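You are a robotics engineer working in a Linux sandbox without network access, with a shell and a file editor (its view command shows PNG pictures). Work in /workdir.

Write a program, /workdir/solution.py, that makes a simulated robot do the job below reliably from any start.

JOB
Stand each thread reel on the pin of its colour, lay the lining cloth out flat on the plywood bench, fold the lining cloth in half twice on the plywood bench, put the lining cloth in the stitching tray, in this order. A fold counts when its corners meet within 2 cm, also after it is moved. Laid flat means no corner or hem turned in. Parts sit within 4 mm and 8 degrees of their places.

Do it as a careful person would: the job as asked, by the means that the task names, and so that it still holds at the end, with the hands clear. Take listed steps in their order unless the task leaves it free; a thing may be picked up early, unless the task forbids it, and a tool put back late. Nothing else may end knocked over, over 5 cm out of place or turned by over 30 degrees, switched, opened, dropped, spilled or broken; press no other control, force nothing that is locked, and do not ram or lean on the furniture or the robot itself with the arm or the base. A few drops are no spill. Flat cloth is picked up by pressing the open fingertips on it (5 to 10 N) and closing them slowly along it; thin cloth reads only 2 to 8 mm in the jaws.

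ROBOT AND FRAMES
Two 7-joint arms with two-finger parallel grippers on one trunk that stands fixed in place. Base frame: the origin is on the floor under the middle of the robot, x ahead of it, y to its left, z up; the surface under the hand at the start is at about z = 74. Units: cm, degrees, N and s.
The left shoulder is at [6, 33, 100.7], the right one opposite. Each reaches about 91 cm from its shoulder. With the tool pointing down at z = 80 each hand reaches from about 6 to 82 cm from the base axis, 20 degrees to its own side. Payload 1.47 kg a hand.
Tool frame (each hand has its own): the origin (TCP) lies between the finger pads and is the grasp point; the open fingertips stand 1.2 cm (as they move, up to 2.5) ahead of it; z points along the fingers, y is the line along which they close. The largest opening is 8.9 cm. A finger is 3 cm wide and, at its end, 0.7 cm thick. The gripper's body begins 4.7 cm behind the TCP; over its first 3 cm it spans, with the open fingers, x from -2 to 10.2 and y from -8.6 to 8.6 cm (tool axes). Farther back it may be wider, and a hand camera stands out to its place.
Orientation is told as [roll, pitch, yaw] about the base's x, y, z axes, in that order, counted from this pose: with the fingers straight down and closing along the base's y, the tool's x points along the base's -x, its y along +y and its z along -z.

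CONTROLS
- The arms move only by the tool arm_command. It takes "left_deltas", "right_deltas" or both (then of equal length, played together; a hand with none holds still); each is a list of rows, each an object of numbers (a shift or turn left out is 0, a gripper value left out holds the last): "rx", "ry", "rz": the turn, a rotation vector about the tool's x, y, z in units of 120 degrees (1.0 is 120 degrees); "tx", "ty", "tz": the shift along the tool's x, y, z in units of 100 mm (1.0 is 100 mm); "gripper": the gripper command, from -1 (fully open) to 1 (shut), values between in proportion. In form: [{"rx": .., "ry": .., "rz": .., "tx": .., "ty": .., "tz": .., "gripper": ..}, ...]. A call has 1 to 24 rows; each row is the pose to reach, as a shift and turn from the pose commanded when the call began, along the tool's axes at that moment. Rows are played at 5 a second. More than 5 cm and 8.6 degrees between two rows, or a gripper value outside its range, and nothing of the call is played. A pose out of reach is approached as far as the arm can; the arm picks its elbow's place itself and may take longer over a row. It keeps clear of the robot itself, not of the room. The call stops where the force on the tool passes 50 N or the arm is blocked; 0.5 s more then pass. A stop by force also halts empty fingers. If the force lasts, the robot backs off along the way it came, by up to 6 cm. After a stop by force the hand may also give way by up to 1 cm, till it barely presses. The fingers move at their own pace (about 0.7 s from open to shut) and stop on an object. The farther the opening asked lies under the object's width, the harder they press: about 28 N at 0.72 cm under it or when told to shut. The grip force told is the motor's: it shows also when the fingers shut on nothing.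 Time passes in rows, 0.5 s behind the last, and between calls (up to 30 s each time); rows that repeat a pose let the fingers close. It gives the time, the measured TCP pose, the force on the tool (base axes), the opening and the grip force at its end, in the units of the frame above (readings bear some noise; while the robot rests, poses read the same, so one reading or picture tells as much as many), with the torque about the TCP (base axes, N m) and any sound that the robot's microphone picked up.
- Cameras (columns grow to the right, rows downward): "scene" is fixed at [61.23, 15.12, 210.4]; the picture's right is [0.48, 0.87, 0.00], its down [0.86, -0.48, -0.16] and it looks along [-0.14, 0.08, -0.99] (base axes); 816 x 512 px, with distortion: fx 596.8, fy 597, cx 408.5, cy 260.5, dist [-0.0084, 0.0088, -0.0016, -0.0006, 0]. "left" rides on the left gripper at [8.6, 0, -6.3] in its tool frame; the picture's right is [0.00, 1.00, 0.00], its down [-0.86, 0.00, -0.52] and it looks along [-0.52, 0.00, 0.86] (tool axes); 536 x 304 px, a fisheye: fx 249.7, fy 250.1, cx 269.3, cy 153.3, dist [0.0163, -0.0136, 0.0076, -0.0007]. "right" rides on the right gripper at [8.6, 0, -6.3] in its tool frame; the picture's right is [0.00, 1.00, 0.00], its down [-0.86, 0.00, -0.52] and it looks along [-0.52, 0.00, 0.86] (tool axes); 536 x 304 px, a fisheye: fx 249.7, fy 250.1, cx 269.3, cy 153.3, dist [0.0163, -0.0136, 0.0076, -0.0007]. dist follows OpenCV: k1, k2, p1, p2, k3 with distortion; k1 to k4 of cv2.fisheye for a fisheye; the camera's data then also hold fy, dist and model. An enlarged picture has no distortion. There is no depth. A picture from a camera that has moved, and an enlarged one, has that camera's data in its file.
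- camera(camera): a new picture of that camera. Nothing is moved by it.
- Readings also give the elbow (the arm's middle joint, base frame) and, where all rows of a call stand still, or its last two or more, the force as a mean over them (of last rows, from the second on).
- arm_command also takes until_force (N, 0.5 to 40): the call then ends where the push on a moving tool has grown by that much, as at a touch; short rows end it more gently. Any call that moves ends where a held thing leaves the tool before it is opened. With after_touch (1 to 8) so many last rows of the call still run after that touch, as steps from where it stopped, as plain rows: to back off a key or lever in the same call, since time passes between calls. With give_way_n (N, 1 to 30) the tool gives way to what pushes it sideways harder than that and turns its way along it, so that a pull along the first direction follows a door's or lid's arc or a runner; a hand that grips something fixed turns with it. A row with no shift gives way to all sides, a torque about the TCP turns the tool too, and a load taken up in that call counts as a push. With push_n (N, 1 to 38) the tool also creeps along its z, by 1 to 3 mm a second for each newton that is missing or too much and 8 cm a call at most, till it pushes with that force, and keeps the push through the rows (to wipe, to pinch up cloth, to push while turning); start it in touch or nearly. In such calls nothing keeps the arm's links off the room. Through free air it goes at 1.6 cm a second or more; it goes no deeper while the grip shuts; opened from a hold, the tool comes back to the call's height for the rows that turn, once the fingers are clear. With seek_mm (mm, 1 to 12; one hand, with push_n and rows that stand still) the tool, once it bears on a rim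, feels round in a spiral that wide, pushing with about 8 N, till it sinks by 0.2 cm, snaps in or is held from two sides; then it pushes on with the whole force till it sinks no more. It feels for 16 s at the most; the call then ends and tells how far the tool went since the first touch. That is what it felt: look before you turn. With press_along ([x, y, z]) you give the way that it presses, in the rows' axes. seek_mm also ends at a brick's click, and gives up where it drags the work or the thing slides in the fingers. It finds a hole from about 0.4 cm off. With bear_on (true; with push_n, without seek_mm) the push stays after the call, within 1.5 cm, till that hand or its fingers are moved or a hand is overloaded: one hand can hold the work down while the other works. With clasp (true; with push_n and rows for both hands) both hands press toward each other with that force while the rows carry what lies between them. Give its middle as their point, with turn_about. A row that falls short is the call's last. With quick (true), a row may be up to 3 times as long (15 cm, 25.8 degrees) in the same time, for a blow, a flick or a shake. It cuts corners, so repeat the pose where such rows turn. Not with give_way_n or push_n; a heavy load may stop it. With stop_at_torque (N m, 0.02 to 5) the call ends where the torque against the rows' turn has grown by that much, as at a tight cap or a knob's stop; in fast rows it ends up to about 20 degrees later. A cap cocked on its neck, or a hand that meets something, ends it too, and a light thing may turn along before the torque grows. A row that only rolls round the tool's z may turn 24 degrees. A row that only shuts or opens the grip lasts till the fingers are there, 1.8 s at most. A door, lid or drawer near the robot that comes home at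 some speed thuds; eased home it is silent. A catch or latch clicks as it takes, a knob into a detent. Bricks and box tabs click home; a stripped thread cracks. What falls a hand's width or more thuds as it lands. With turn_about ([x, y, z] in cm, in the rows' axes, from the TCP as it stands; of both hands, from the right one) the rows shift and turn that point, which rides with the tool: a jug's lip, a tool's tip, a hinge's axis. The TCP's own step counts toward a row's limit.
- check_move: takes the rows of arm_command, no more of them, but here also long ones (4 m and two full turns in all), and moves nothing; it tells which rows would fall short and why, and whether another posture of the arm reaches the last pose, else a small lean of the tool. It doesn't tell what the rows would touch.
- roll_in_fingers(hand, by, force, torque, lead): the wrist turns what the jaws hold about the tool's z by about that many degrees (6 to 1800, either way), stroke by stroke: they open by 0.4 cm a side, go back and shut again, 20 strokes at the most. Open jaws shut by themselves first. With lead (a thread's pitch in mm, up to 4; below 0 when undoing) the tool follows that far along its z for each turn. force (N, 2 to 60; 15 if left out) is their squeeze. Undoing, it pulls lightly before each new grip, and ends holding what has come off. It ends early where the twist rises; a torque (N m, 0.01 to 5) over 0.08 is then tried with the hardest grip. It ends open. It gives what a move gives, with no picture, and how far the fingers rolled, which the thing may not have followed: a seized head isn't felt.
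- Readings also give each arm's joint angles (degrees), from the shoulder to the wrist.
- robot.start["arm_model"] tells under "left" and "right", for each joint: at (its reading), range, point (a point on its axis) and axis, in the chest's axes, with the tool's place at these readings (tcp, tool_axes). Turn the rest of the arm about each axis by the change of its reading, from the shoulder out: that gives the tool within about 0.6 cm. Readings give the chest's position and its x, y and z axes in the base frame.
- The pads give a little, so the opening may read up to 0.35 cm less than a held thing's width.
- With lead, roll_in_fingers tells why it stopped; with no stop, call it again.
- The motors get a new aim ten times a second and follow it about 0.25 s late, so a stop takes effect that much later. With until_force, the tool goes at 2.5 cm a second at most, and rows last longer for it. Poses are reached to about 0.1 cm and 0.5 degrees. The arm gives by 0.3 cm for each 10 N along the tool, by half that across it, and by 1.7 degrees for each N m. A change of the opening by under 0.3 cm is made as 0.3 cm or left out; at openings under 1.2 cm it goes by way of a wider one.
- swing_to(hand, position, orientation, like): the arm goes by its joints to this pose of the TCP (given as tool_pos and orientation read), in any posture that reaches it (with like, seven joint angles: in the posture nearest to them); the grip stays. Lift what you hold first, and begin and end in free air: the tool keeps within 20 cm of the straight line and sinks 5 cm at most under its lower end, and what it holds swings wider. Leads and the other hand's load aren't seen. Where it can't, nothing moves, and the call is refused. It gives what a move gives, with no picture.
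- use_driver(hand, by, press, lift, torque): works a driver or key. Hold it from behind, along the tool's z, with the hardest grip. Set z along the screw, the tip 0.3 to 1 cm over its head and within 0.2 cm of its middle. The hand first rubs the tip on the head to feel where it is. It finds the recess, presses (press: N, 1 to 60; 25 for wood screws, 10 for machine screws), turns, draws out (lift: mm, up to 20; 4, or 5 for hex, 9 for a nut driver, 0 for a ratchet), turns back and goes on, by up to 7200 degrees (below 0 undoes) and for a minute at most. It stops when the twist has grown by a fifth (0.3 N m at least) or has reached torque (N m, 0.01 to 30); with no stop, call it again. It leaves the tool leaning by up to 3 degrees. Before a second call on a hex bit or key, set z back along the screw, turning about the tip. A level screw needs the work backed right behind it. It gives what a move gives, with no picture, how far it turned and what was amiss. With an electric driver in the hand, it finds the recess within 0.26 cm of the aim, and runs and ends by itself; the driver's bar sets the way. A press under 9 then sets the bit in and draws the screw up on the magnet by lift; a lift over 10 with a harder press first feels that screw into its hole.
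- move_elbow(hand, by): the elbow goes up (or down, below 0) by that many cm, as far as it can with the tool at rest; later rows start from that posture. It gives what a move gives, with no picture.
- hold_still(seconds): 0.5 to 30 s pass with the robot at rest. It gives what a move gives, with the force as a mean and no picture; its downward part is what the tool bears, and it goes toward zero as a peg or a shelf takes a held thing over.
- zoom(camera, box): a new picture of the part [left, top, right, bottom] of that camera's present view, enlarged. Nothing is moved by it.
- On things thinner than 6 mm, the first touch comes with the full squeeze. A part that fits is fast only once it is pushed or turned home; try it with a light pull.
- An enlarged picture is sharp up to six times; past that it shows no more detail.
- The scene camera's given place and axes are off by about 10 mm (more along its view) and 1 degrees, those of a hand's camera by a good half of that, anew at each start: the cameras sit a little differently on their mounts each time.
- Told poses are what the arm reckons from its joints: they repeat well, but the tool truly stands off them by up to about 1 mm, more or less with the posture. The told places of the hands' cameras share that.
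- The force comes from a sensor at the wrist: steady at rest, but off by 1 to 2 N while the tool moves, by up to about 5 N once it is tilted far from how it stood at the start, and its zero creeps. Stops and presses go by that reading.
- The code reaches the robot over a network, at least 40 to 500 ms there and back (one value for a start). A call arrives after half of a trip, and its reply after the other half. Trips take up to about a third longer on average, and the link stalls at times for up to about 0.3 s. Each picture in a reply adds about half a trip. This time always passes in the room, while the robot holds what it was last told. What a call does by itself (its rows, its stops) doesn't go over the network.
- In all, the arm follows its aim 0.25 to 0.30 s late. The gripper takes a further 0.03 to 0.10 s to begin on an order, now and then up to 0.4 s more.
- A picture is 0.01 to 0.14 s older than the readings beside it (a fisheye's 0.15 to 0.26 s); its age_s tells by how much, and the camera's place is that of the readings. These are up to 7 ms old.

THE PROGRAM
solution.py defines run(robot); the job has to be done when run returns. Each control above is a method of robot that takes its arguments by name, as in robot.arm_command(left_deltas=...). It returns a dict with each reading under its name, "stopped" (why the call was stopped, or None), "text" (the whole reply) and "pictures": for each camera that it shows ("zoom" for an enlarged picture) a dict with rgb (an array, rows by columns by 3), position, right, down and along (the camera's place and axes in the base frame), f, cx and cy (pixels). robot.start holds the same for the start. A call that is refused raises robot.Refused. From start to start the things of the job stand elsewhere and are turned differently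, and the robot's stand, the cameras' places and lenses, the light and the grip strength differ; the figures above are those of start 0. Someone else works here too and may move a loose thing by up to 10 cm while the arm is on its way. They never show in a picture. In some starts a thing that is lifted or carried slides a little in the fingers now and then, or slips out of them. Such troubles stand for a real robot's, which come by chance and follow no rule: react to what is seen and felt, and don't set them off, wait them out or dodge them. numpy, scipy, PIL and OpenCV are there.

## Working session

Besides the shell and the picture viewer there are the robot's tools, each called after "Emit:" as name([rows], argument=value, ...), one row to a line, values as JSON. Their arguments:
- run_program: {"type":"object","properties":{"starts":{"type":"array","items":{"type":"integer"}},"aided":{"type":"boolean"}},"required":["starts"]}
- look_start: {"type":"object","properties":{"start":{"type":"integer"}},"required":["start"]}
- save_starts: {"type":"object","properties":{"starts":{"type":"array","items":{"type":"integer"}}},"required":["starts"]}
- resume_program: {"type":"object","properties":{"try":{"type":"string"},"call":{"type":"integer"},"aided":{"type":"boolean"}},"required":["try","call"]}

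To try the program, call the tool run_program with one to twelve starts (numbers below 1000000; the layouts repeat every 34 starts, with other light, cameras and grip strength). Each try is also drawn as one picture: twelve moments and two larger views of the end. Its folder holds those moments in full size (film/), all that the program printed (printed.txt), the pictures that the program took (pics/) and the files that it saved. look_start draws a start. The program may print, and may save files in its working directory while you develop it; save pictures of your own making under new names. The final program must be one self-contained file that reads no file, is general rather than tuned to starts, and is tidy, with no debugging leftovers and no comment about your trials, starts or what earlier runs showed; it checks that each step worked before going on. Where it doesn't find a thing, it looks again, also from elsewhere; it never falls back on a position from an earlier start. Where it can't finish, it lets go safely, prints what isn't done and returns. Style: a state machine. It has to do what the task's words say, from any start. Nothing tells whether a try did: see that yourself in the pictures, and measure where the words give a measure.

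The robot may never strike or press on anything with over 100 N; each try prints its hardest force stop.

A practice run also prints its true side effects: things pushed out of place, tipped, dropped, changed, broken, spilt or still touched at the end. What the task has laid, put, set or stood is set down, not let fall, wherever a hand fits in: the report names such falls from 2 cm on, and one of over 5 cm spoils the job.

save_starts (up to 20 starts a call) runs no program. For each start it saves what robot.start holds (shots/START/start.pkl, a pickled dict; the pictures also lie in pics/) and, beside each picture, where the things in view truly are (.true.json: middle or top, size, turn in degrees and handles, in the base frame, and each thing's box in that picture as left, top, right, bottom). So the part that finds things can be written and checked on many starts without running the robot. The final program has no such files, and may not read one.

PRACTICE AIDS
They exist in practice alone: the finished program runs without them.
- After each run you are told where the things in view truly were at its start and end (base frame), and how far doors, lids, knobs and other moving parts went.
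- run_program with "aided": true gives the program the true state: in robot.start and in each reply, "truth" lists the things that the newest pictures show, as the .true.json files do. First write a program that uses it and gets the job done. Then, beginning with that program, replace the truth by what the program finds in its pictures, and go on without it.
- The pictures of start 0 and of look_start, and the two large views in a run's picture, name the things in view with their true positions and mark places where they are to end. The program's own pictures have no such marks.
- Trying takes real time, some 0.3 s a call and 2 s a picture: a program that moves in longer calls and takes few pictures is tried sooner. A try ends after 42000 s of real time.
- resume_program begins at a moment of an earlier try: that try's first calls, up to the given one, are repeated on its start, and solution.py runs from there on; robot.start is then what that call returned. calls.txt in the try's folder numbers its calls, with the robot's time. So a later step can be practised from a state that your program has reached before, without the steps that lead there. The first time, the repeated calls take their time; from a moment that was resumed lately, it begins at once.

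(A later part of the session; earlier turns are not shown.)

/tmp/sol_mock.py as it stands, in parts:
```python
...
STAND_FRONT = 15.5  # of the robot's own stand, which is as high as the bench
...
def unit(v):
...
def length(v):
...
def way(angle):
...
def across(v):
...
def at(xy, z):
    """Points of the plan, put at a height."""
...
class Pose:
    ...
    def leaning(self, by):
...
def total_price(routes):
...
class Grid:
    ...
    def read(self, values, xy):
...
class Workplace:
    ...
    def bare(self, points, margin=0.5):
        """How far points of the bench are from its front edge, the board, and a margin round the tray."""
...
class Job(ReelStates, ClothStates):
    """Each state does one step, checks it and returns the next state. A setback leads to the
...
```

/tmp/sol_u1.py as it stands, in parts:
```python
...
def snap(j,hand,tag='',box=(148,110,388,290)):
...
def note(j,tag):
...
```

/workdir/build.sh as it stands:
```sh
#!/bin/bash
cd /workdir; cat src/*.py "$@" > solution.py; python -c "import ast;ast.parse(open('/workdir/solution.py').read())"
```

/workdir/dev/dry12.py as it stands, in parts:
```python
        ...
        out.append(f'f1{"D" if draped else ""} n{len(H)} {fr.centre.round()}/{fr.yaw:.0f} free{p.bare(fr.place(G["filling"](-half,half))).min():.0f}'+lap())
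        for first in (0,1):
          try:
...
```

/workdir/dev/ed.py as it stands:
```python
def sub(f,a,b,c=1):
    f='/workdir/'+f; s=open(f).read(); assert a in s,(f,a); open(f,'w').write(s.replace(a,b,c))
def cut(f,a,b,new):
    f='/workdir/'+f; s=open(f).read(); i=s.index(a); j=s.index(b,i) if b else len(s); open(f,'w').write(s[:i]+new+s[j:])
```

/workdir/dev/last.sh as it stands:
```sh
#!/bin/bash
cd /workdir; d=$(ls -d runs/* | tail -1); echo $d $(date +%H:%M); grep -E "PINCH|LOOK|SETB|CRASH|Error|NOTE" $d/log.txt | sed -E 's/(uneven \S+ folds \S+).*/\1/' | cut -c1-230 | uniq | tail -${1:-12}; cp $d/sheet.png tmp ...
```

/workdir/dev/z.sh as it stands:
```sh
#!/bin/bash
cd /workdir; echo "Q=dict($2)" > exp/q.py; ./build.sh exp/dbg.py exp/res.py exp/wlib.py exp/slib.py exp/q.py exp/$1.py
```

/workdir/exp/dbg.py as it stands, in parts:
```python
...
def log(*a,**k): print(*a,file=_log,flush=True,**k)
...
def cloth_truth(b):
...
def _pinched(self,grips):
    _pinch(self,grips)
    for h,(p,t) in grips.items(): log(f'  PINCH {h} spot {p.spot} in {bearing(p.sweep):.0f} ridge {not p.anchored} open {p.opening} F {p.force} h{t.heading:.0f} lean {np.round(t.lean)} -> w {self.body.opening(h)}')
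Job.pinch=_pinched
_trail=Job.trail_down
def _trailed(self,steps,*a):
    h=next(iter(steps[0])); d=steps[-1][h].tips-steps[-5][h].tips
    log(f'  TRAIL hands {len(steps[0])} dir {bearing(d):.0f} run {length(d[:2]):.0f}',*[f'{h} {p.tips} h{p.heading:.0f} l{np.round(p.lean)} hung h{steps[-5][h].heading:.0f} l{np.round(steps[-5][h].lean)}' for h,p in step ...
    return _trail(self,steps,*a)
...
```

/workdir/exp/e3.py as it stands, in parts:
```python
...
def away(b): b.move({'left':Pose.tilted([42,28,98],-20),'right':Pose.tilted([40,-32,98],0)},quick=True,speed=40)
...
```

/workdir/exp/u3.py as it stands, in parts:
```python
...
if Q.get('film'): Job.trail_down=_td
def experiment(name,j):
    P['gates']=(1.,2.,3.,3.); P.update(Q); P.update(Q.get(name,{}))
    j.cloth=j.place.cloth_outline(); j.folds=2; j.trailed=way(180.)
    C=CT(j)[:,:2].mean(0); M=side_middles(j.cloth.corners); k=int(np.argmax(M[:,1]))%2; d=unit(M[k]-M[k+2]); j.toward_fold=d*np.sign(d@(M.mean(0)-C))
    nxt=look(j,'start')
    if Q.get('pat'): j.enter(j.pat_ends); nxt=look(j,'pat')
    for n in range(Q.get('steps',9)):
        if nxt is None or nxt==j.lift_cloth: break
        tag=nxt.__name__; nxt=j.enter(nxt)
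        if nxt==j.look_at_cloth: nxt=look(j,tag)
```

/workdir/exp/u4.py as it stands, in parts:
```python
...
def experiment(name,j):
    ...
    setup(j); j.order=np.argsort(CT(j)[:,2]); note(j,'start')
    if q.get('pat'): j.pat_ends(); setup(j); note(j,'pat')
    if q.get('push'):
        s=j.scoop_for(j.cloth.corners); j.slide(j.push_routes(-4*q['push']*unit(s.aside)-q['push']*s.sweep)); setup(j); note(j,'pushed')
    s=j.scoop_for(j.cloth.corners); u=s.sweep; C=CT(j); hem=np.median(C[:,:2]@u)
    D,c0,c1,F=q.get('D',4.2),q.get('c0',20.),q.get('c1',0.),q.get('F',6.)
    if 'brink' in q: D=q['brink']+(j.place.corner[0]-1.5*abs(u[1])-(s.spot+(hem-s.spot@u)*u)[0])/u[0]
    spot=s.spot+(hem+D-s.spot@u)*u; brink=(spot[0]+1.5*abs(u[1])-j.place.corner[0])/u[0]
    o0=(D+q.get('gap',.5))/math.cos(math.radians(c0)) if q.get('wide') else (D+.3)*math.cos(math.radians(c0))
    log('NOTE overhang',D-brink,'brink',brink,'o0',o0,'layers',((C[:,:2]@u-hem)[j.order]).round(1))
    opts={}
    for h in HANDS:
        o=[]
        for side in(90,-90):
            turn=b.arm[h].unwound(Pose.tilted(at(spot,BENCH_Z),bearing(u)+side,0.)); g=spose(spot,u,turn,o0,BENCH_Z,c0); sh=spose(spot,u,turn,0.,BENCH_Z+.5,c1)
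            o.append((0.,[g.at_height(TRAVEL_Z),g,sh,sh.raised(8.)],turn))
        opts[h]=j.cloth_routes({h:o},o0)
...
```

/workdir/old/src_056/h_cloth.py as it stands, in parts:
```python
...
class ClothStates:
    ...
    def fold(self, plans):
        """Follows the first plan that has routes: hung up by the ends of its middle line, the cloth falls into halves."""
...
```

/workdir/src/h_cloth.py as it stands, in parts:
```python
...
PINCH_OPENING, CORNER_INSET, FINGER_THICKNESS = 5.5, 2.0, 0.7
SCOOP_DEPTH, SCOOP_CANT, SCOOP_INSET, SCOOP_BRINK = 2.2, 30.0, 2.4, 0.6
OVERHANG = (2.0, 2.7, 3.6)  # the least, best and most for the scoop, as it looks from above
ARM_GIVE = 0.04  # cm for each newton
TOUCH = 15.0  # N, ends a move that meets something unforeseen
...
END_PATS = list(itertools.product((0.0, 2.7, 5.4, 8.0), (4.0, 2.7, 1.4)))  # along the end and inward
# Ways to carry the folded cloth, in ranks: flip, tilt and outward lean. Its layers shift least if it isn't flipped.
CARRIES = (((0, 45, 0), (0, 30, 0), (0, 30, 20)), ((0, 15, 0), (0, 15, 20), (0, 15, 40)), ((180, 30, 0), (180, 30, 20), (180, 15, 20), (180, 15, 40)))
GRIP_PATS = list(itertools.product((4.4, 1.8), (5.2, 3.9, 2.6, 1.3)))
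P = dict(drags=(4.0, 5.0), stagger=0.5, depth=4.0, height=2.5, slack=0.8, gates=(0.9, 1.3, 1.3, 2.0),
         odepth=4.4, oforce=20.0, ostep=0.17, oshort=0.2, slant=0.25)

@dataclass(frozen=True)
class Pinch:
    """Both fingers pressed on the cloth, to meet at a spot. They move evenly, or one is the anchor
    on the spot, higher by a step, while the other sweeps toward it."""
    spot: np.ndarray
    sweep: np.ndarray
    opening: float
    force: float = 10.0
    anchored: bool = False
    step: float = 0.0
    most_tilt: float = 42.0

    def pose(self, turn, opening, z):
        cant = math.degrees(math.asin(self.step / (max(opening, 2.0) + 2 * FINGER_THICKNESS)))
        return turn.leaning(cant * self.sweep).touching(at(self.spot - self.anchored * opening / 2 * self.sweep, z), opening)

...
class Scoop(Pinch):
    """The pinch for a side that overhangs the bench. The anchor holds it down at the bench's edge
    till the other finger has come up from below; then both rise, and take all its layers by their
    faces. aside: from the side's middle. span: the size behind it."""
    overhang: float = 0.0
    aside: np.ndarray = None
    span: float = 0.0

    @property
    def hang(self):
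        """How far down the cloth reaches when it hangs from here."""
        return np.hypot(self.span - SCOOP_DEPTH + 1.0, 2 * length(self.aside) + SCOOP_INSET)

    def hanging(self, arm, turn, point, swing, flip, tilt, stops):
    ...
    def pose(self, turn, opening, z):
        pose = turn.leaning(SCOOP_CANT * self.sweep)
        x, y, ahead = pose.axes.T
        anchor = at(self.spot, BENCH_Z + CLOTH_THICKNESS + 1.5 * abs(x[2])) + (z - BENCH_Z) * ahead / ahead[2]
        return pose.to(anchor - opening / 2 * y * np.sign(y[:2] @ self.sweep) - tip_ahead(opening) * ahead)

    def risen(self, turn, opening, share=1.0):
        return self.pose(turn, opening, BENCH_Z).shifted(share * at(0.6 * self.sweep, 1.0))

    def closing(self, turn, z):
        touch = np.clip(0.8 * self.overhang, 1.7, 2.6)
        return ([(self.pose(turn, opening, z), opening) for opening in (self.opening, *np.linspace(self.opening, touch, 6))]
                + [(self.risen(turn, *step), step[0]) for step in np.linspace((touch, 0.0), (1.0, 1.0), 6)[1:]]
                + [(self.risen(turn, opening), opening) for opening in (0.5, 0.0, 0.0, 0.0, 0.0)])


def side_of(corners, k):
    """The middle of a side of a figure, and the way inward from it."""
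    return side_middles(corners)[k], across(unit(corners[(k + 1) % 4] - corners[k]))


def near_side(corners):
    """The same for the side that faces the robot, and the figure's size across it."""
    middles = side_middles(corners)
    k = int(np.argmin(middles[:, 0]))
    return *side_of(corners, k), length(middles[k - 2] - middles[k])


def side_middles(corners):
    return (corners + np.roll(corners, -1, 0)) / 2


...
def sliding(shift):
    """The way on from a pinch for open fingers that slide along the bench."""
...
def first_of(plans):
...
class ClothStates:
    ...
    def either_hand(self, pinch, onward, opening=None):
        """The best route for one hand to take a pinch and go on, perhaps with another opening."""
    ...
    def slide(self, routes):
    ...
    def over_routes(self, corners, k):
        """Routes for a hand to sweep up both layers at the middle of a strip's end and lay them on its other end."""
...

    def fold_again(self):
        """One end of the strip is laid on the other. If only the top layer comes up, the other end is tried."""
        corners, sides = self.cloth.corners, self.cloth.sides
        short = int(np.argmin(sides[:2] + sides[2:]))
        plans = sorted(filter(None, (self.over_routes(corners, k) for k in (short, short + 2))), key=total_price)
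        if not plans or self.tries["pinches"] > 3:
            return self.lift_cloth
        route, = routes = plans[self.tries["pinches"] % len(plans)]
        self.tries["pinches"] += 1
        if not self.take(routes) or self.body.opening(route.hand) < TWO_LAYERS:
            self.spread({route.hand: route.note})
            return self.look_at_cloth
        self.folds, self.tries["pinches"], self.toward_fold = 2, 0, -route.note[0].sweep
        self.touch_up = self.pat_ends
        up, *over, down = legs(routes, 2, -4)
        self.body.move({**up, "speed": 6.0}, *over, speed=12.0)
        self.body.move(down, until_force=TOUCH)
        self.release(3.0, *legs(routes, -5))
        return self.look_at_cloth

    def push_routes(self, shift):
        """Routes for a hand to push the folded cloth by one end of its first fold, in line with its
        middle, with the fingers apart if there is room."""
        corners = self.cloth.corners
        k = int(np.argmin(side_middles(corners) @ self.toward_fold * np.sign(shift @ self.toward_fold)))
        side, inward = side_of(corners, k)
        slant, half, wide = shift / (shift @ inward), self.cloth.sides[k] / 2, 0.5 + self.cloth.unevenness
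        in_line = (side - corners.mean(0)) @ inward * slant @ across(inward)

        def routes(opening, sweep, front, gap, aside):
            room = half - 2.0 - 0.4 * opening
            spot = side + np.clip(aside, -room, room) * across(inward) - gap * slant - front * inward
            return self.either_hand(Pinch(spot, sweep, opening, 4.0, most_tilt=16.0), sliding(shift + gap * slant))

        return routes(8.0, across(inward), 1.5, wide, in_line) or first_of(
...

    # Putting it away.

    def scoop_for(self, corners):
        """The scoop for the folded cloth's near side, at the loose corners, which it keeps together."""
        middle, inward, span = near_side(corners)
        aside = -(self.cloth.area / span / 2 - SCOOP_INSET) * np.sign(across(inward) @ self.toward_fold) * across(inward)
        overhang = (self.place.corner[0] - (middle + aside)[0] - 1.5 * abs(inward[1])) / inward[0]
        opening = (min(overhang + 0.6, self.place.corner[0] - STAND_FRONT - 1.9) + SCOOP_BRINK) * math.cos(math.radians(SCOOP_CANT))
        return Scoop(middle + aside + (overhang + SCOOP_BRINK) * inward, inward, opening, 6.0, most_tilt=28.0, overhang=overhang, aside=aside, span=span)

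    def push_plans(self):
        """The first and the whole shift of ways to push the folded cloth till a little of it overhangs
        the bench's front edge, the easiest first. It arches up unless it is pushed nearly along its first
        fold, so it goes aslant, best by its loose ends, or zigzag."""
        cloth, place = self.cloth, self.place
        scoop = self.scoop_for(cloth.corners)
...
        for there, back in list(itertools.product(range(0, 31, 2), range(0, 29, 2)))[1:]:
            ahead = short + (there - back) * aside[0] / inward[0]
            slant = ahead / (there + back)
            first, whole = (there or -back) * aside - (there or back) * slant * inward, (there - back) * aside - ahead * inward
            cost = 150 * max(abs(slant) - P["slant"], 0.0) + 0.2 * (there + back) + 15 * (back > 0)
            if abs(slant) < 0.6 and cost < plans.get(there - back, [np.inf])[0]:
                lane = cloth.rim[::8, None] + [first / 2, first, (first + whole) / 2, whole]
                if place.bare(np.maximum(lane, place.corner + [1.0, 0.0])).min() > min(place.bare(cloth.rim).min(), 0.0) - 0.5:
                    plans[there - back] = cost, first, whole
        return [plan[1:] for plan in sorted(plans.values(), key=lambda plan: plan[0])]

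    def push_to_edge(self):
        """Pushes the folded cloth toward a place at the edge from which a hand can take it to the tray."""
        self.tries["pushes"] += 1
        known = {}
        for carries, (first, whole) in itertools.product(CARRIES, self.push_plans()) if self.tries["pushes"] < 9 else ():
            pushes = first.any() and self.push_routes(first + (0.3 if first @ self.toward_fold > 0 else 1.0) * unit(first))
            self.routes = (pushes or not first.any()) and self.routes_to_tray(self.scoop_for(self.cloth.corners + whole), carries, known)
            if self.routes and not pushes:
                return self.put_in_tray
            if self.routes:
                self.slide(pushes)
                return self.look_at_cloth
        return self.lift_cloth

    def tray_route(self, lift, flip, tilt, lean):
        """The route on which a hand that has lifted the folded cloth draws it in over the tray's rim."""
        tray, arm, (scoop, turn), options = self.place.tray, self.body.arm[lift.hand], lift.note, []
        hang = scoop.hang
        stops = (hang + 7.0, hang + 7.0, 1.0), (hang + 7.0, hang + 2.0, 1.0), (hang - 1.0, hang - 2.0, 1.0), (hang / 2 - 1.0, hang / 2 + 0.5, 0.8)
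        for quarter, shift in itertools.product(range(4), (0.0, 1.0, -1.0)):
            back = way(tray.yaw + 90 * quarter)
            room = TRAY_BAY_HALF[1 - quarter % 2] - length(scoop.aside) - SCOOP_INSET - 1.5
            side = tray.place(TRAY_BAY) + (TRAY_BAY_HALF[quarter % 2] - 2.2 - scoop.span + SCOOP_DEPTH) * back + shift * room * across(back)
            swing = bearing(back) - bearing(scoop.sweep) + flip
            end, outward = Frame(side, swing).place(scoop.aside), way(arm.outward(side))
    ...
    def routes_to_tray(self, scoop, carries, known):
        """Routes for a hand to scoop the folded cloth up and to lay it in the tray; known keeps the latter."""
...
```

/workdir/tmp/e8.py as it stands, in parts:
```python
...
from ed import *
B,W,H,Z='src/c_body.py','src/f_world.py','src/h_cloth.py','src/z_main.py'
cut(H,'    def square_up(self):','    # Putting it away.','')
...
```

```bash
cd /workdir; sed 's/^SCOOP_DEPTH, SCOOP_CANT, SCOOP_INSET, SCOOP_BRINK = .*/SCOOP_DEPTH, SCOOP_CANT, SCOOP_INSET, SCOOP_BRINK = 2.2, 20.0, 2.4, 1.5/' solution.py > /tmp/sol_mock2.py; cd dev; export OMP_NUM_THREADS=1 SOL=/tmp/sol_mock2.py; (python dry12.py 0 1 3 5 7 32 > ../tmp/m1 & python dry12.py 11 15 23 25 30 > ../tmp/m2; wait); cat ../tmp/m1 ../tmp/m2 | cut -c1-330 | sed -E 's/room[0-9.]+//g; s/ +/ /g; s/pat\S+ \| //'
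```

```text
0 | 20 | f1D n6 [36. 39.]/106 free1(2s) | f2 -14 l l7 L31 s5 | p[ 0. -4.]o8 | p[-5. 9.]o8 | D l l16 y58 (0, 45, 0) L22 s3 r0.9(2s) | f2 14 l l0 L15 s5 | p[-14. 23.]o0 | p[ 0. 19.]o0 | D l l7 y64 (0, 45, 0) L7 s3 r1.2(4s)
1 | 20 | f1D n1 [32. 9.]/90 free2(1s) | f2 -14 l l7 L31 s5 | p[ -4. -18.]o8 | D r l0 y8 (0, 45, 0) L15 s3 r0.7(2s) | f2 14 l l16 L34 s5 | p[-4. 16.]o8 | D r l0 y9 (0, 45, 0) L0 s3 r1.2(3s)
3 | 20 | f1D n1 [32. 9.]/90 free2(1s) | f2 -14 l l7 L31 s5 | p[ -4. -18.]o8 | D r l0 y8 (0, 45, 0) L0 s3 r1.0(2s) | f2 14 r l0 L15 s5 | p[-4. 16.]o8 | D r l0 y9 (0, 45, 0) L0 s0 r1.5(4s)
5 | 20 | f1D n1 [32. 0.]/90 free2(1s) | f2 -14 l l7 L31 s5 | p[ -4. -18.]o8 | D r l7 y-1 (0, 30, 20) L25 s0 r1.2(8s) | f2 14 r l7 L31 s5 | p[-4. 18.]o8 | D r l7 y2 (0, 45, 0) L7 s0 r0.6(4s)
7 | 20 | f1D n5 [34. 6.]/98 free1(2s) | f2 14 r l7 L17 s5 | p[-9. 17.]o8 | D r l7 y7 (0, 45, 0) L7 s3 r1.3(2s) | f2 -14 r l7 L7 s5 | p[ -4. -23.]o0 | D r l0 y-1 (0, 45, 0) L0 s0 r1.6(3s)
32 | 25 | f1D n1 [36. 28.]/90 free1(1s) | f2 14 l l0 L0 s5 | p[-1. 6.]o0 | p[-0. 2.]o8 | p[-1. -6.]o8 | D r l7 y14 (0, 45, 0) L7 s0 r1.5(6s) | f2 -14 l l7 L7 s5 | p[-1. -6.]o0 | p[-2. 8.]o8 | D l l28 y47 (0, 30, 0) L28 s3 r1.7(4s)
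11 | 20 | f1D n1 [32. 12.]/90 free2(1s) | f2 -14 l l7 L31 s5 | p[ -4. -18.]o8 | D l l16 y11 (0, 45, 0) L16 s0 r1.6(2s) | f2 14 l l16 L34 s5 | p[-4. 14.]o8 | D r l7 y10 (0, 45, 0) L7 s3 r1.1(3s)
15 | 20 | f1D n1 [32. 3.]/90 free2(1s) | f2 14 r l7 L31 s5 | p[-4. 18.]o8 | D r l0 y5 (0, 45, 0) L0 s3 r1.1(1s) | f2 -14 r l0 L0 s5 | p[ -4. -18.]o8 | D r l0 y2 (0, 45, 0) L0 s3 r1.4(1s)
23 | 20 | f1D n2 [33. 3.]/98 free0(1s) | f2 14 r l7 L31 s5 | p[-8. 19.]o0 | D r l0 y6 (0, 45, 0) L0 s0 r1.6(1s) | f2 -14 r l0 L0 s5 | p[ -3. -24.]o0 | D r l0 y-6 (0, 45, 0) L15 s3 r0.8(2s)
25 | 20 | f1D n1 [32. 0.]/90 free2(1s) | f2 14 r l7 L31 s5 | p[-4. 18.]o8 | D r l0 y2 (0, 45, 0) L0 s3 r0.6(2s) | f2 -14 l l16 L34 s5 | p[ -4. -18.]o8 | D r l0 y-1 (0, 45, 0) L0 s0 r1.5(2s)
30 | 20 | f1D n1 [32. 19.]/90 free2(1s) | f2 14 l l7 L31 s5 | p[-4. 14.]o8 | D l l28 y17 (0, 30, 0) L28 s0 r1.5(3s) | f2 -14 l l16 L34 s5 | p[ -4. -18.]o0 | D l l28 y18 (0, 45, 0) L28 s3 r1.6(2s)
```

```bash
cd /workdir; python - <<'EOF'
import sys; sys.path.insert(0,'dev')
from ed import *
H='src/h_cloth.py'
sub(H,"= 2.2, 30.0, 2.4, 0.6","= 2.2, 20.0, 2.4, 1.5")
sub(H,"at(0.6 * self.sweep, 1.0)","at(-0.4 * self.sweep, 1.0)")
sub(H,"touch = np.clip(0.8 * self.overhang, 1.7, 2.6)","touch = np.clip(self.overhang + 0.6, 2.6, self.opening - 0.3)")
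sub(H,"np.linspace(self.opening, touch, 6))]","np.linspace(self.opening, touch, 4))]")
sub(H,"np.linspace((touch, 0.0), (1.0, 1.0), 6)[1:]]","np.linspace((touch, 0.0), (1.0, 1.0), 8)[1:]]")
s=open('exp/dbg.py').read()
s=s.replace("Job.pinch=_pinched","""    for h,(p,t) in grips.items():
        c=cloth_truth(self.body)
        if isinstance(p,Scoop) and c:
            q=self.body.pose(h); C=np.array(c['own_corners']); r=(C-q.tips)@q.axes
            log(f'  NOTE jaw over {p.overhang:.1f} S {length(C[:,None]-C).max():.1f} up',-r[:,2].round(1),'x',r[:,0].round(1),'y',r[:,1].round(1))
Job.pinch=_pinched""")
open('exp/dbg.py','w').write(s)
s=open('exp/u3.py').read()
s=s.replace("P['gates']=(1.,2.,3.,3.)","P['gates']=(1.,2.,3.,3.)").replace("def experiment","""_pp=Job.pinch
def _pp2(self,g):
    _pp(self,g); snap(self,next(iter(g)),'shut')
Job.pinch=_pp2
def experiment""")
open('exp/u3.py','w').write(s)
EOF
dev/z.sh u3 "steps=6,pat=1"
```

```text
(no output)
```

Emit:
resume_program(try="084_start9", call=165, aided=true)

```text
start 9: the program ran to its end; ended at 549 s after 64 calls; force stops 0; side effects: none; picture: runs/100_start9/film.png
truly, at the start (base frame, cm): stitching tray middle [55.5, -36.1, 76.7], turned 106.0 degrees; thread reel middle [40.3, 48.7, 76.8], turned 136.0 degrees; thread reel middle [60.4, 38.8, 76.8], turned 157.0 degrees; thread reel middle [43.8, 34.9, 77.7], turned -94.0 degrees; thread reel middle [50.0, 34.4, 77.7], turned -94.0 degrees; thread reel middle [37.8, 26.0, 76.8], turned 85.0 degrees; lining cloth middle [52.6, 5.1, 76.2], its own corners [[56.8, 11.5, 74.1], [63.7, 3.3, 74.8], [47.3, -6.2, 74.1], [41.2, 14.5, 74.1]], 27% lying open; plywood bench top [64.5, -4.3, 74.0], turned -90.0 degrees; stitching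 tray top [58.9, -35.1, 74.5], turned 106.0 degrees; reel board middle [43.8, 34.9, 74.4], turned -94.0 degrees
truly, at the end (base frame, cm): stitching tray middle [55.5, -36.1, 76.7], turned 106.0 degrees; thread reel middle [40.3, 48.7, 76.8], turned 136.0 degrees; thread reel middle [60.4, 38.8, 76.8], turned 157.0 degrees; thread reel middle [43.8, 34.9, 77.7], turned -94.0 degrees; thread reel middle [50.0, 34.4, 77.7], turned -94.0 degrees; thread reel middle [58.0, 45.5, 76.8], turned 111.0 degrees; lining cloth middle [57.2, -36.2, 74.8], its own corners [[67.6, -43.9, 75.0], [67.6, -44.4, 74.8], [68.5, -42.7, 75.8], [68.1, -44.5, 75.4]], 26% lying open; plywood bench top [64.5, -4.3, 74.0], turned -90.0 degrees; stitching tray top [58.9, -35.1, 74.5], turned 106.0 degrees; reel board middle [43.8, 34.9, 74.4], turned -94.0 degrees
```

```bash
cd /workdir; dev/last.sh 30 | cut -c1-200
```

```text
runs/100_start9 10:11
  LOOK #4 area 409 sides [18.61 21.18 19.28 21.54] uneven 0.7 folds 2
NOTE start S 1.8 23.8,4.3,74.3 23.9,4.9,74.2 23.7,4.1,75.8 24.1,5.0,74.6 75.8 [8.01, 3.52]
  LOOK #17 area 410 sides [18.61 21.33 19.22 21.6 ] uneven 0.7 folds 2
NOTE pat S 1.2 23.9,4.4,74.3 23.9,4.9,74.2 23.5,4.3,75.2 24.1,5.1,74.6 75.3 [0.0, 3.52]
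  LOOK #27 area 399 sides [17.97 21.34 19.04 21.41] uneven 0.5 folds 2
NOTE push_to_edge S 1.2 22.5,1.1,74.0 22.6,1.6,73.8 22.0,1.0,74.7 22.7,1.7,74.4 75.3 [7.96, 3.52]
  PINCH right spot [26.49 -0.33] in 0 ridge True open 4.516075374719242 F 6.0 h90 lean [-0.  0.] -> w 0.33
  NOTE jaw over 2.7 S 2.8 up [1.5 0.9 3.6 2.1] x [1.6 1.7 1.1 2.3] y [-0.1 -0.1  0.1 -0. ]
  LOOK #47 area 405 sides [21.74 18.99 20.92 18.65] uneven 0.8 folds 2
NOTE put_in_tray S 2.2 66.9,-43.7,75.3 67.0,-44.1,75.0 67.8,-42.7,76.5 67.4,-44.2,75.7 76.5 [7.96, 2.97]
  LOOK #59 area 410 sides [21.78 19.26 21.27 18.5 ] uneven 0.8 folds 3
NOTE pat_in_tray S 2.2 67.6,-43.9,75.0 67.6,-44.4,74.8 68.5,-42.7,75.8 68.1,-44.5,75.4 76.4 [7.96, 0.0]
```

View /workdir/tmp/a.png

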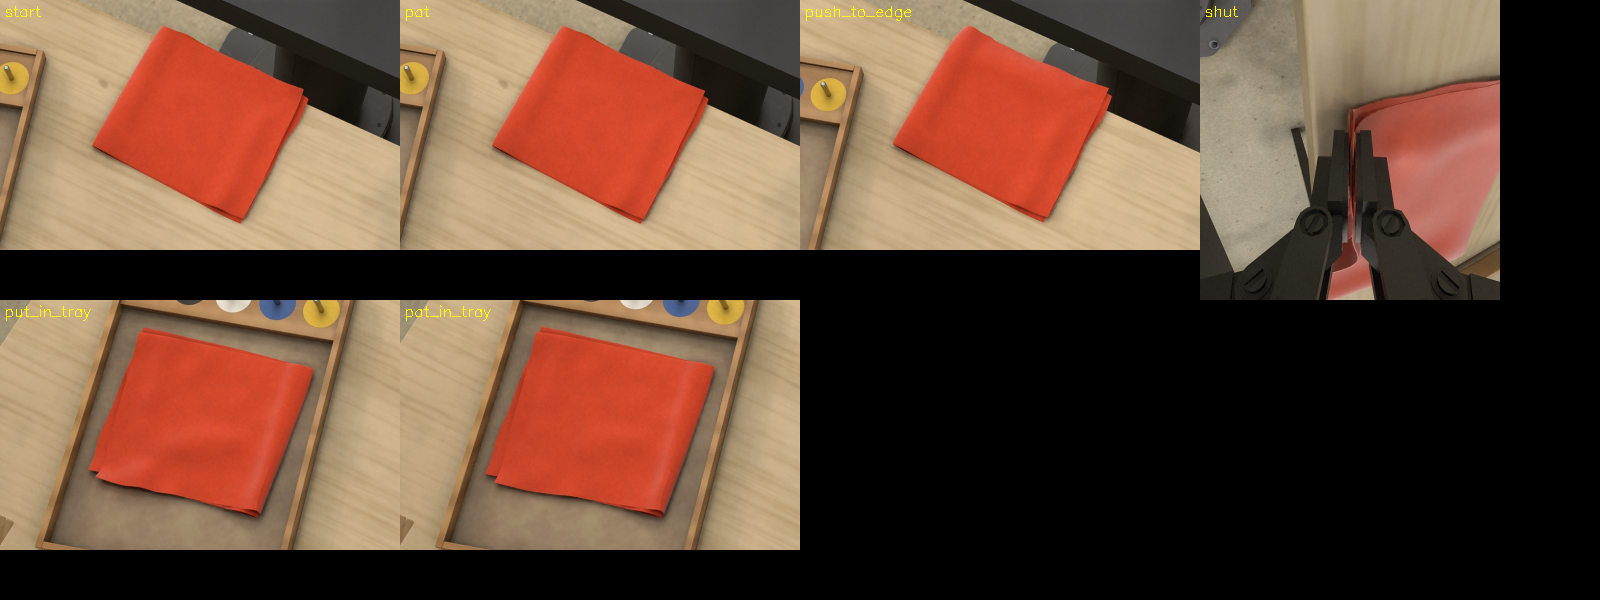

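```bash
cd /workdir; sed -i "s/else (D+.3)\*math.cos/else (D+q.get('gap',.3))*math.cos/" exp/u4.py; cat > exp/queue.txt <<'EOF'
brink=.3,c0=20,gap=1.,direct=1,push=1.2,rise=1.2,deeper=1.3,o1=2.3
brink=1.0,c0=20,gap=1.,direct=1,push=.4,rise=1.2,deeper=.6,o1=2.1
brink=.6,c0=30,gap=1.,direct=1,push=.4,rise=1.2,deeper=1.2,o1=1.7
EOF
dev/z.sh u4 ""
```

```text
(no output)
```

Emit:
resume_program(try="084_start9", call=165, aided=true)

```text
start 9: the program ran to its end; ended at 444 s after 26 calls; force stops 0; side effects: lining is still touched; picture: runs/101_start9/film.png
truly, at the start (base frame, cm): stitching tray middle [55.5, -36.1, 76.7], turned 106.0 degrees; thread reel middle [40.3, 48.7, 76.8], turned 136.0 degrees; thread reel middle [60.4, 38.8, 76.8], turned 157.0 degrees; thread reel middle [43.8, 34.9, 77.7], turned -94.0 degrees; thread reel middle [50.0, 34.4, 77.7], turned -94.0 degrees; thread reel middle [37.8, 26.0, 76.8], turned 85.0 degrees; lining cloth middle [52.6, 5.1, 76.2], its own corners [[56.8, 11.5, 74.1], [63.7, 3.3, 74.8], [47.3, -6.2, 74.1], [41.2, 14.5, 74.1]], 27% lying open; plywood bench top [64.5, -4.3, 74.0], turned -90.0 degrees; stitching tray top [58.9, -35.1, 74.5], turned 106.0 degrees; reel board middle [43.8, 34.9, 74.4], turned -94.0 degrees
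truly, at the end (base frame, cm): stitching tray middle [55.5, -36.1, 76.7], turned 106.0 degrees; thread reel middle [40.3, 48.7, 76.8], turned 136.0 degrees; thread reel middle [60.4, 38.8, 76.8], turned 157.0 degrees; thread reel middle [43.8, 34.9, 77.7], turned -94.0 degrees; thread reel middle [50.0, 34.4, 77.7], turned -94.0 degrees; thread reel middle [58.0, 45.5, 76.8], turned 111.0 degrees; lining cloth middle [31.4, -9.1, 75.3], its own corners [[26.6, 0.7, 81.5], [23.0, 1.4, 74.1], [26.2, -0.2, 83.1], [26.5, 1.3, 82.0]], 25% lying open; plywood bench top [64.5, -4.3, 74.0], turned -90.0 degrees; stitching tray top [58.9, -35.1, 74.5], turned 106.0 degrees; reel board middle [43.8, 34.9, 74.4], turned -94.0 degrees
```

Emit:
resume_program(try="084_start9", call=165, aided=true)

```text
start 9: the program ran to its end; ended at 444 s after 27 calls; force stops 0; side effects: lining is still touched; picture: runs/102_start9/film.png
truly, at the start (base frame, cm): stitching tray middle [55.5, -36.1, 76.7], turned 106.0 degrees; thread reel middle [40.3, 48.7, 76.8], turned 136.0 degrees; thread reel middle [60.4, 38.8, 76.8], turned 157.0 degrees; thread reel middle [43.8, 34.9, 77.7], turned -94.0 degrees; thread reel middle [50.0, 34.4, 77.7], turned -94.0 degrees; thread reel middle [37.8, 26.0, 76.8], turned 85.0 degrees; lining cloth middle [52.6, 5.1, 76.2], its own corners [[56.8, 11.5, 74.1], [63.7, 3.3, 74.8], [47.3, -6.2, 74.1], [41.2, 14.5, 74.1]], 27% lying open; plywood bench top [64.5, -4.3, 74.0], turned -90.0 degrees; stitching tray top [58.9, -35.1, 74.5], turned 106.0 degrees; reel board middle [43.8, 34.9, 74.4], turned -94.0 degrees
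truly, at the end (base frame, cm): stitching tray middle [55.5, -36.1, 76.7], turned 106.0 degrees; thread reel middle [40.3, 48.7, 76.8], turned 136.0 degrees; thread reel middle [60.4, 38.8, 76.8], turned 157.0 degrees; thread reel middle [43.8, 34.9, 77.7], turned -94.0 degrees; thread reel middle [50.0, 34.4, 77.7], turned -94.0 degrees; thread reel middle [58.0, 45.5, 76.8], turned 111.0 degrees; lining cloth middle [31.9, -5.6, 75.5], its own corners [[26.7, 3.7, 81.3], [26.7, 4.1, 81.1], [26.2, 3.4, 83.0], [26.6, 4.3, 81.7]], 23% lying open; plywood bench top [64.5, -4.3, 74.0], turned -90.0 degrees; stitching tray top [58.9, -35.1, 74.5], turned 106.0 degrees; reel board middle [43.8, 34.9, 74.4], turned -94.0 degrees
```

```bash
cd /workdir; dev/ln.sh 2 "NOTE (start|jaw)"
```

```text
runs/101_start9
Q {'brink': 0.3, 'c0': 20, 'gap': 1.0, 'direct': 1, 'push': 1.2, 'rise': 1.2, 'deeper': 1.3, 'o1': 2.3}
pushed S 1.7 22.5,0.6,73.9 22.6,1.1,73.7 21.9,0.3,75.0 22.6,1.1,74.3 75.3 [8.01, 3.52]
overhang 2.4261374992477878 brink 0.3000000000000025 o0 3.501423912076807 layers [ 0.1 -0.1  0.1 -0.7]
hand left -89.58486763939527 2.5074457721668875
push 5.0 73.96
near S 4.6 w 0.79 up [0.2 1.2 1.7 2.8] x [-2.1 -1.7 -2.3 -0.8] y [ 3.2 -0.  -0.3 -0.3]
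shut S 4.4 w 0.35 up [0.2 1.2 1.7 2.8] x [-2.1 -1.6 -2.2 -0.7] y [ 3.2  0.1 -0.  -0.1]
lift5 S 9.7 w 0.29 up [-4.5  1.2  1.7  2.9] x [-2.3 -1.7 -2.2 -0.7] y [ 6.   0.1  0.  -0.1]
runs/102_start9
Q {'brink': 1.0, 'c0': 20, 'gap': 1.0, 'direct': 1, 'push': 0.4, 'rise': 1.2, 'deeper': 0.6, 'o1': 2.1}
pushed S 1.8 23.4,3.6,74.3 23.4,4.1,74.2 23.1,3.3,75.8 23.6,4.3,74.6 75.8 [8.01, 3.52]
overhang 1.5732632133932691 brink 1.0000000000000044 o0 3.357769073751402 layers [ 0.  -0.   0.2 -0.3]
hand left -89.52046541693566 2.4631749346997154
push 6.2 74.008
near S 2.2 w 0.68 up [0.7 1.  1.3 2.7] x [-1.9 -1.4 -2.1 -1.2] y [ 0.2  0.1  0.  -0.1]
shut S 2.1 w 0.33 up [0.8 1.  1.4 2.7] x [-1.9 -1.4 -2.1 -1.2] y [ 0.1  0.  -0.  -0.1]
lift5 S 2.1 w 0.33 up [0.8 1.  1.4 2.7] x [-1.9 -1.4 -2.1 -1.1] y [ 0.1  0.  -0.  -0.1]
10:19
```

```bash
cd /workdir; python - <<'EOF'
import sys; sys.path.insert(0,'dev')
from ed import *
H='src/h_cloth.py'
cut(H,"SCOOP_DEPTH, SCOOP_CANT","ARM_GIVE","SCOOP_DEPTH, SCOOP_INSET, SCOOP_BRINK = 2.2, 2.4, 0.4\nOVERHANG = (1.9, 2.4, 3.0)  # the least, best and most for the scoop, as it looks from above\n")
cut(H,"# Ways to carry the folded cloth","GRIP_PATS",'''# Ways to carry the folded cloth: flip, tilt and outward lean. Its layers shift least if it is well tilted and not flipped.
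TILTED, UPRIGHT = ((0, 45, 0), (0, 30, 0), (0, 30, 20)), ((0, 15, 0), (0, 15, 20), (0, 15, 40))
FLIPPED = (180, 30, 0), (180, 30, 20), (180, 15, 20), (180, 15, 40)
CARRIES = (30.0, TILTED), (30.0, UPRIGHT), (23.0, TILTED + UPRIGHT), (30.0, FLIPPED), (23.0, FLIPPED)  # ranked, each with the scoop's cant
''')
sub(H,"    overhang: float = 0.0\n","    cant: float = 0.0\n    overhang: float = 0.0\n")
sub(H,"turn.leaning(SCOOP_CANT * self.sweep)","turn.leaning(self.cant * self.sweep)")
sub(H,"at(-0.4 * self.sweep, 1.0)","at(0.7 * self.sweep, 1.0)")
sub(H,"touch = np.clip(self.overhang + 0.6, 2.6, self.opening - 0.3)","touch = min(0.85 * self.overhang, self.opening - 0.3)")
sub(H,"np.linspace((touch, 0.0), (1.0, 1.0), 8)[1:]]","np.linspace((touch, 0.0), (1.0, 1.0), 6)[1:]]")
cut(H,"    def fold_again(self):","        if not plans or self.tries",'''    def outlook(self, routes):
        """The price of routes for the second fold, together with that of the way on to the tray."""
        corners, sweep = self.cloth.corners, routes[0].note[0].sweep
        behind = np.maximum((corners.mean(0) - corners) @ sweep, 0.0)
        way_on = self.way_to_tray(Packet(corners + behind[:, None] * sweep, -sweep), CARRIES[:3])
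        return total_price(routes) + (3 * way_on[0] if way_on else 400.0)

    def fold_again(self):
        """One end of the strip is laid on the other. If only the top layer comes up, the other end is tried."""
        corners, sides = self.cloth.corners, self.cloth.sides
        short = int(np.argmin(sides[:2] + sides[2:]))
        plans = sorted(filter(None, (self.over_routes(corners, k) for k in (short, short + 2))), key=self.outlook)
''')
cut(H,"    def push_routes(self, shift):","    def tray_route",'''    # Putting it away.

    def push_routes(self, packet, shift):
        """Routes for a hand to push the folded cloth by one end of its first fold, about in line with
        its middle, with the fingers apart if there is room."""
        corners, toward_fold = packet.corners, packet.toward_fold
        k = int(np.argmin(side_middles(corners) @ toward_fold * np.sign(shift @ toward_fold)))
        side, inward = side_of(corners, k)
        slant, half, wide = shift / (shift @ inward), length(side - corners[k]), 0.5 + min(self.cloth.unevenness, 1.2)
        in_line = (side - corners.mean(0)) @ inward * slant @ across(inward)

        def routes(opening, sweep, front, gap, aside):
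            room = half - 2.0 - 0.4 * opening
            spot = side + np.clip(aside, -room, room) * across(inward) - gap * slant - front * inward
            return self.either_hand(Pinch(spot, sweep, opening, 4.0, most_tilt=16.0), sliding(shift + gap * slant))

        return routes(8.0, across(inward), 1.5, wide, in_line) or first_of(
            routes(0.0, inward, FINGER_THICKNESS, gap, aside) for aside in (0.4 * in_line, 0.0, in_line) for gap in (wide, 0.1))

    def scoop_for(self, packet, cant=0.0):
        """The scoop for the folded cloth's near side, at the loose corners, which it keeps together."""
        middle, inward, width, span = packet.near_side
        edge, aside = self.place.corner[0], -(width / 2 - SCOOP_INSET) * np.sign(across(inward) @ packet.toward_fold) * across(inward)
        overhang = (edge - (middle + aside)[0] - 1.5 * abs(inward[1])) / inward[0]
        opening = (min(overhang + 0.7, edge - STAND_FRONT - 1.9) + SCOOP_BRINK) * way(cant)[0]
        return Scoop(middle + aside + (overhang + SCOOP_BRINK) * inward, inward, opening, 5.0, most_tilt=28.0,
                     cant=cant, overhang=overhang, aside=aside, span=span)

    def push_plans(self, packet):
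        """The cost, the first and the whole shift of ways to push the folded cloth till a little of it
        overhangs the bench's front edge, the easiest first. It arches up unless it is pushed nearly
        along its first fold, so it goes aslant, best by its loose ends, or zigzag."""
        place, scoop = self.place, self.scoop_for(packet)
        inward, aside, short = scoop.sweep, -unit(scoop.aside), OVERHANG[1] - scoop.overhang
        rim = np.linspace(packet.corners, np.roll(packet.corners, 1, 0), 10).reshape(-1, 2)
        plans = {0: (0.0, np.zeros(2), np.zeros(2))} if OVERHANG[0] < scoop.overhang < OVERHANG[2] else {}
        for there, back in list(itertools.product(range(0, 33, 2), range(0, 29, 2)))[1:]:
            ahead = short + (there - back) * aside[0] / inward[0]
            slant = ahead / (there + back)
            first, whole = (there or -back) * aside - (there or back) * slant * inward, (there - back) * aside - ahead * inward
            cost = 150 * max(abs(slant) - P["slant"], 0.0) + 0.2 * (there + back) + 15 * (back > 0)
            if abs(slant) < 0.6 and cost < plans.get(there - back, [np.inf])[0]:
                lane = rim[:, None] + [first / 2, first, (first + whole) / 2, whole]
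                if place.bare(np.maximum(lane, place.corner + [1.0, 0.0])).min() > min(place.bare(rim).min(), 0.0) - 0.5:
                    plans[there - back] = cost, first, whole
        return sorted(plans.values(), key=lambda plan: plan[0])

    def way_to_tray(self, packet, carries):
        """The cost of the easiest way, the routes for its first push, if any, and those from the edge to the tray."""
        known, plans = {}, self.push_plans(packet)
        ways = sorted(((12.0 * rank + plan[0], *plan[1:], *carry) for rank, carry in enumerate(carries) for plan in plans), key=lambda way: way[0])
        for cost, first, whole, cant, carry in ways:
            key = tuple(first)
            if first.any() and key not in known:
                known[key] = self.push_routes(packet, first + (0.3 if first @ packet.toward_fold > 0 else 1.0) * unit(first))
            if known.get(key, True):
                routes = self.routes_to_tray(self.scoop_for(replace(packet, corners=packet.corners + whole), cant), carry, known)
                if routes:
                    return cost, known.get(key), routes
        return None

    def push_to_edge(self):
        """Pushes the folded cloth toward a place at the edge from which a hand can take it to the tray."""
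        self.tries["pushes"] += 1
        way_on = self.tries["pushes"] < 12 and self.way_to_tray(Packet(self.cloth.corners, self.toward_fold), CARRIES)
        if not way_on:
            return self.lift_cloth
        _, pushes, self.routes = way_on
        if not pushes:
            return self.put_in_tray
        self.slide(pushes)
        return self.look_at_cloth

''')
cut(H,"def near_side(corners):","def side_middles","")
sub(H,"def side_of(corners, k):",'''@dataclass(frozen=True)
class Packet:
    """The twice folded cloth: its corners, and the way from its loose ends to its second fold."""
    corners: np.ndarray
    toward_fold: np.ndarray

    @property
    def near_side(self):
        """The middle of the side that faces the robot, the way inward from it, and the sizes along and across it."""
        middles = side_middles(self.corners)
        k = int(np.argmin(middles[:, 0]))
        return *side_of(self.corners, k), length(middles[k - 1] - middles[k - 3]), length(middles[k - 2] - middles[k])


def side_of(corners, k):''')
EOF
./build.sh exp/dbg.py; cp solution.py /tmp/sol_mock.py; cd dev; export OMP_NUM_THREADS=1 SOL=/tmp/sol_mock.py; sed -i 's/for first in (0,1):/for first in eval(os.environ.get("FIRST","(0,1)")):/; s/out.append(.D .+info()+/out.append(f"D{r.note[0].cant:.0f} "+info()+/' dry12.py; export FIRST="(0,)"; (python dry12.py 0 1 3 5 7 32 4 > ../tmp/m1 & python dry12.py 11 15 23 25 30 18 > ../tmp/m2; wait); cat ../tmp/m1 ../tmp/m2 | cut -c1-330 | sed -E 's/room[0-9.]+//g; s/ +/ /g; s/pat\S+ \| //'
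```

```text
0 | 20 | f1D n6 [36. 39.]/106 free1(2s) | f2 -14 l l7 L31 s5 | p[ 0. -6.]o8 | p[-5. 9.]o8 | p[ 1. -2.]o8 | p[-1. 4.]o8 | D30 l l16 y58 (0, 45, 0) L22 s3 r0.9(12s)
1 | 20 | f1D n1 [32. 9.]/90 free2(1s) | f2 -14 l l7 L31 s5 | p[ -4. -18.]o8 | D30 l l0 y7 (0, 45, 0) L0 s3 r1.0(6s)
3 | 20 | f1D n1 [32. 9.]/90 free2(1s) | f2 -14 l l7 L31 s5 | p[ -4. -20.]o8 | p[ 0. -8.]o8 | D30 r l7 y-3 (0, 45, 0) L7 s0 r1.5(11s)
5 | 20 | f1D n1 [32. 0.]/90 free2(1s) | f2 -14 l l7 L31 s5 | p[ -4. -20.]o8 | D30 r l7 y-4 (0, 30, 20) L25 s0 r1.3(7s)
7 | 20 | f1D n5 [34. 6.]/98 free1(2s) | f2 14 r l7 L17 s5 | p[-8. 19.]o8 | p[-1. 2.]o8 | Setback('NOPUSH [27. 18.]')
32 | 25 | f1D n1 [36. 28.]/90 free1(1s) | f2 14 l l0 L0 s5 | p[-1. 6.]o0 | p[-1. -6.]o8 | D30 r l7 y13 (0, 45, 0) L7 s0 r1.7(11s)
4 | 25 | f1D n1 [37. 19.]/90 free2(1s) | f2 -14 l l7 L31 s5 | p[ -4. -22.]o0 | D30 r l7 y13 (0, 45, 0) L7 s0 r1.7(4s)
11 | 20 | f1D n1 [32. 12.]/90 free2(1s) | f2 -14 l l7 L31 s5 | p[ -4. -18.]o8 | D30 l l7 y10 (0, 45, 0) L7 s0 r1.5(5s)
15 | 20 | f1D n1 [32. 3.]/90 free2(1s) | f2 -14 r l0 L0 s5 | p[ -4. -22.]o8 | D30 r l7 y-2 (0, 45, 0) L7 s3 r1.6(5s)
23 | 20 | f1D n2 [33. 3.]/98 free0(1s) | f2 14 r l7 L31 s5 | p[-7. 17.]o0 | p[-1. 2.]o8 | D23 r l7 y6 (0, 45, 0) L7 s0 r1.6(19s)
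25 | 20 | f1D n1 [32. 0.]/90 free2(1s) | f2 -14 l l16 L34 s5 | p[ -4. -20.]o8 | D30 r l7 y-4 (0, 45, 0) L7 s0 r1.7(5s)
30 | 20 | f1D n1 [32. 19.]/90 free2(1s) | f2 -14 l l16 L34 s5 | p[ -4. -22.]o0 | D30 l l16 y13 (0, 45, 0) L16 s0 r3.8(4s)
18 | 25 | f1D n1 [36. 7.]/90 free1(1s) | f2 14 l l0 L30 s5 | p[-3. 12.]o8 | D30 r l0 y3 (0, 45, 0) L0 s3 r0.2(3s)
```

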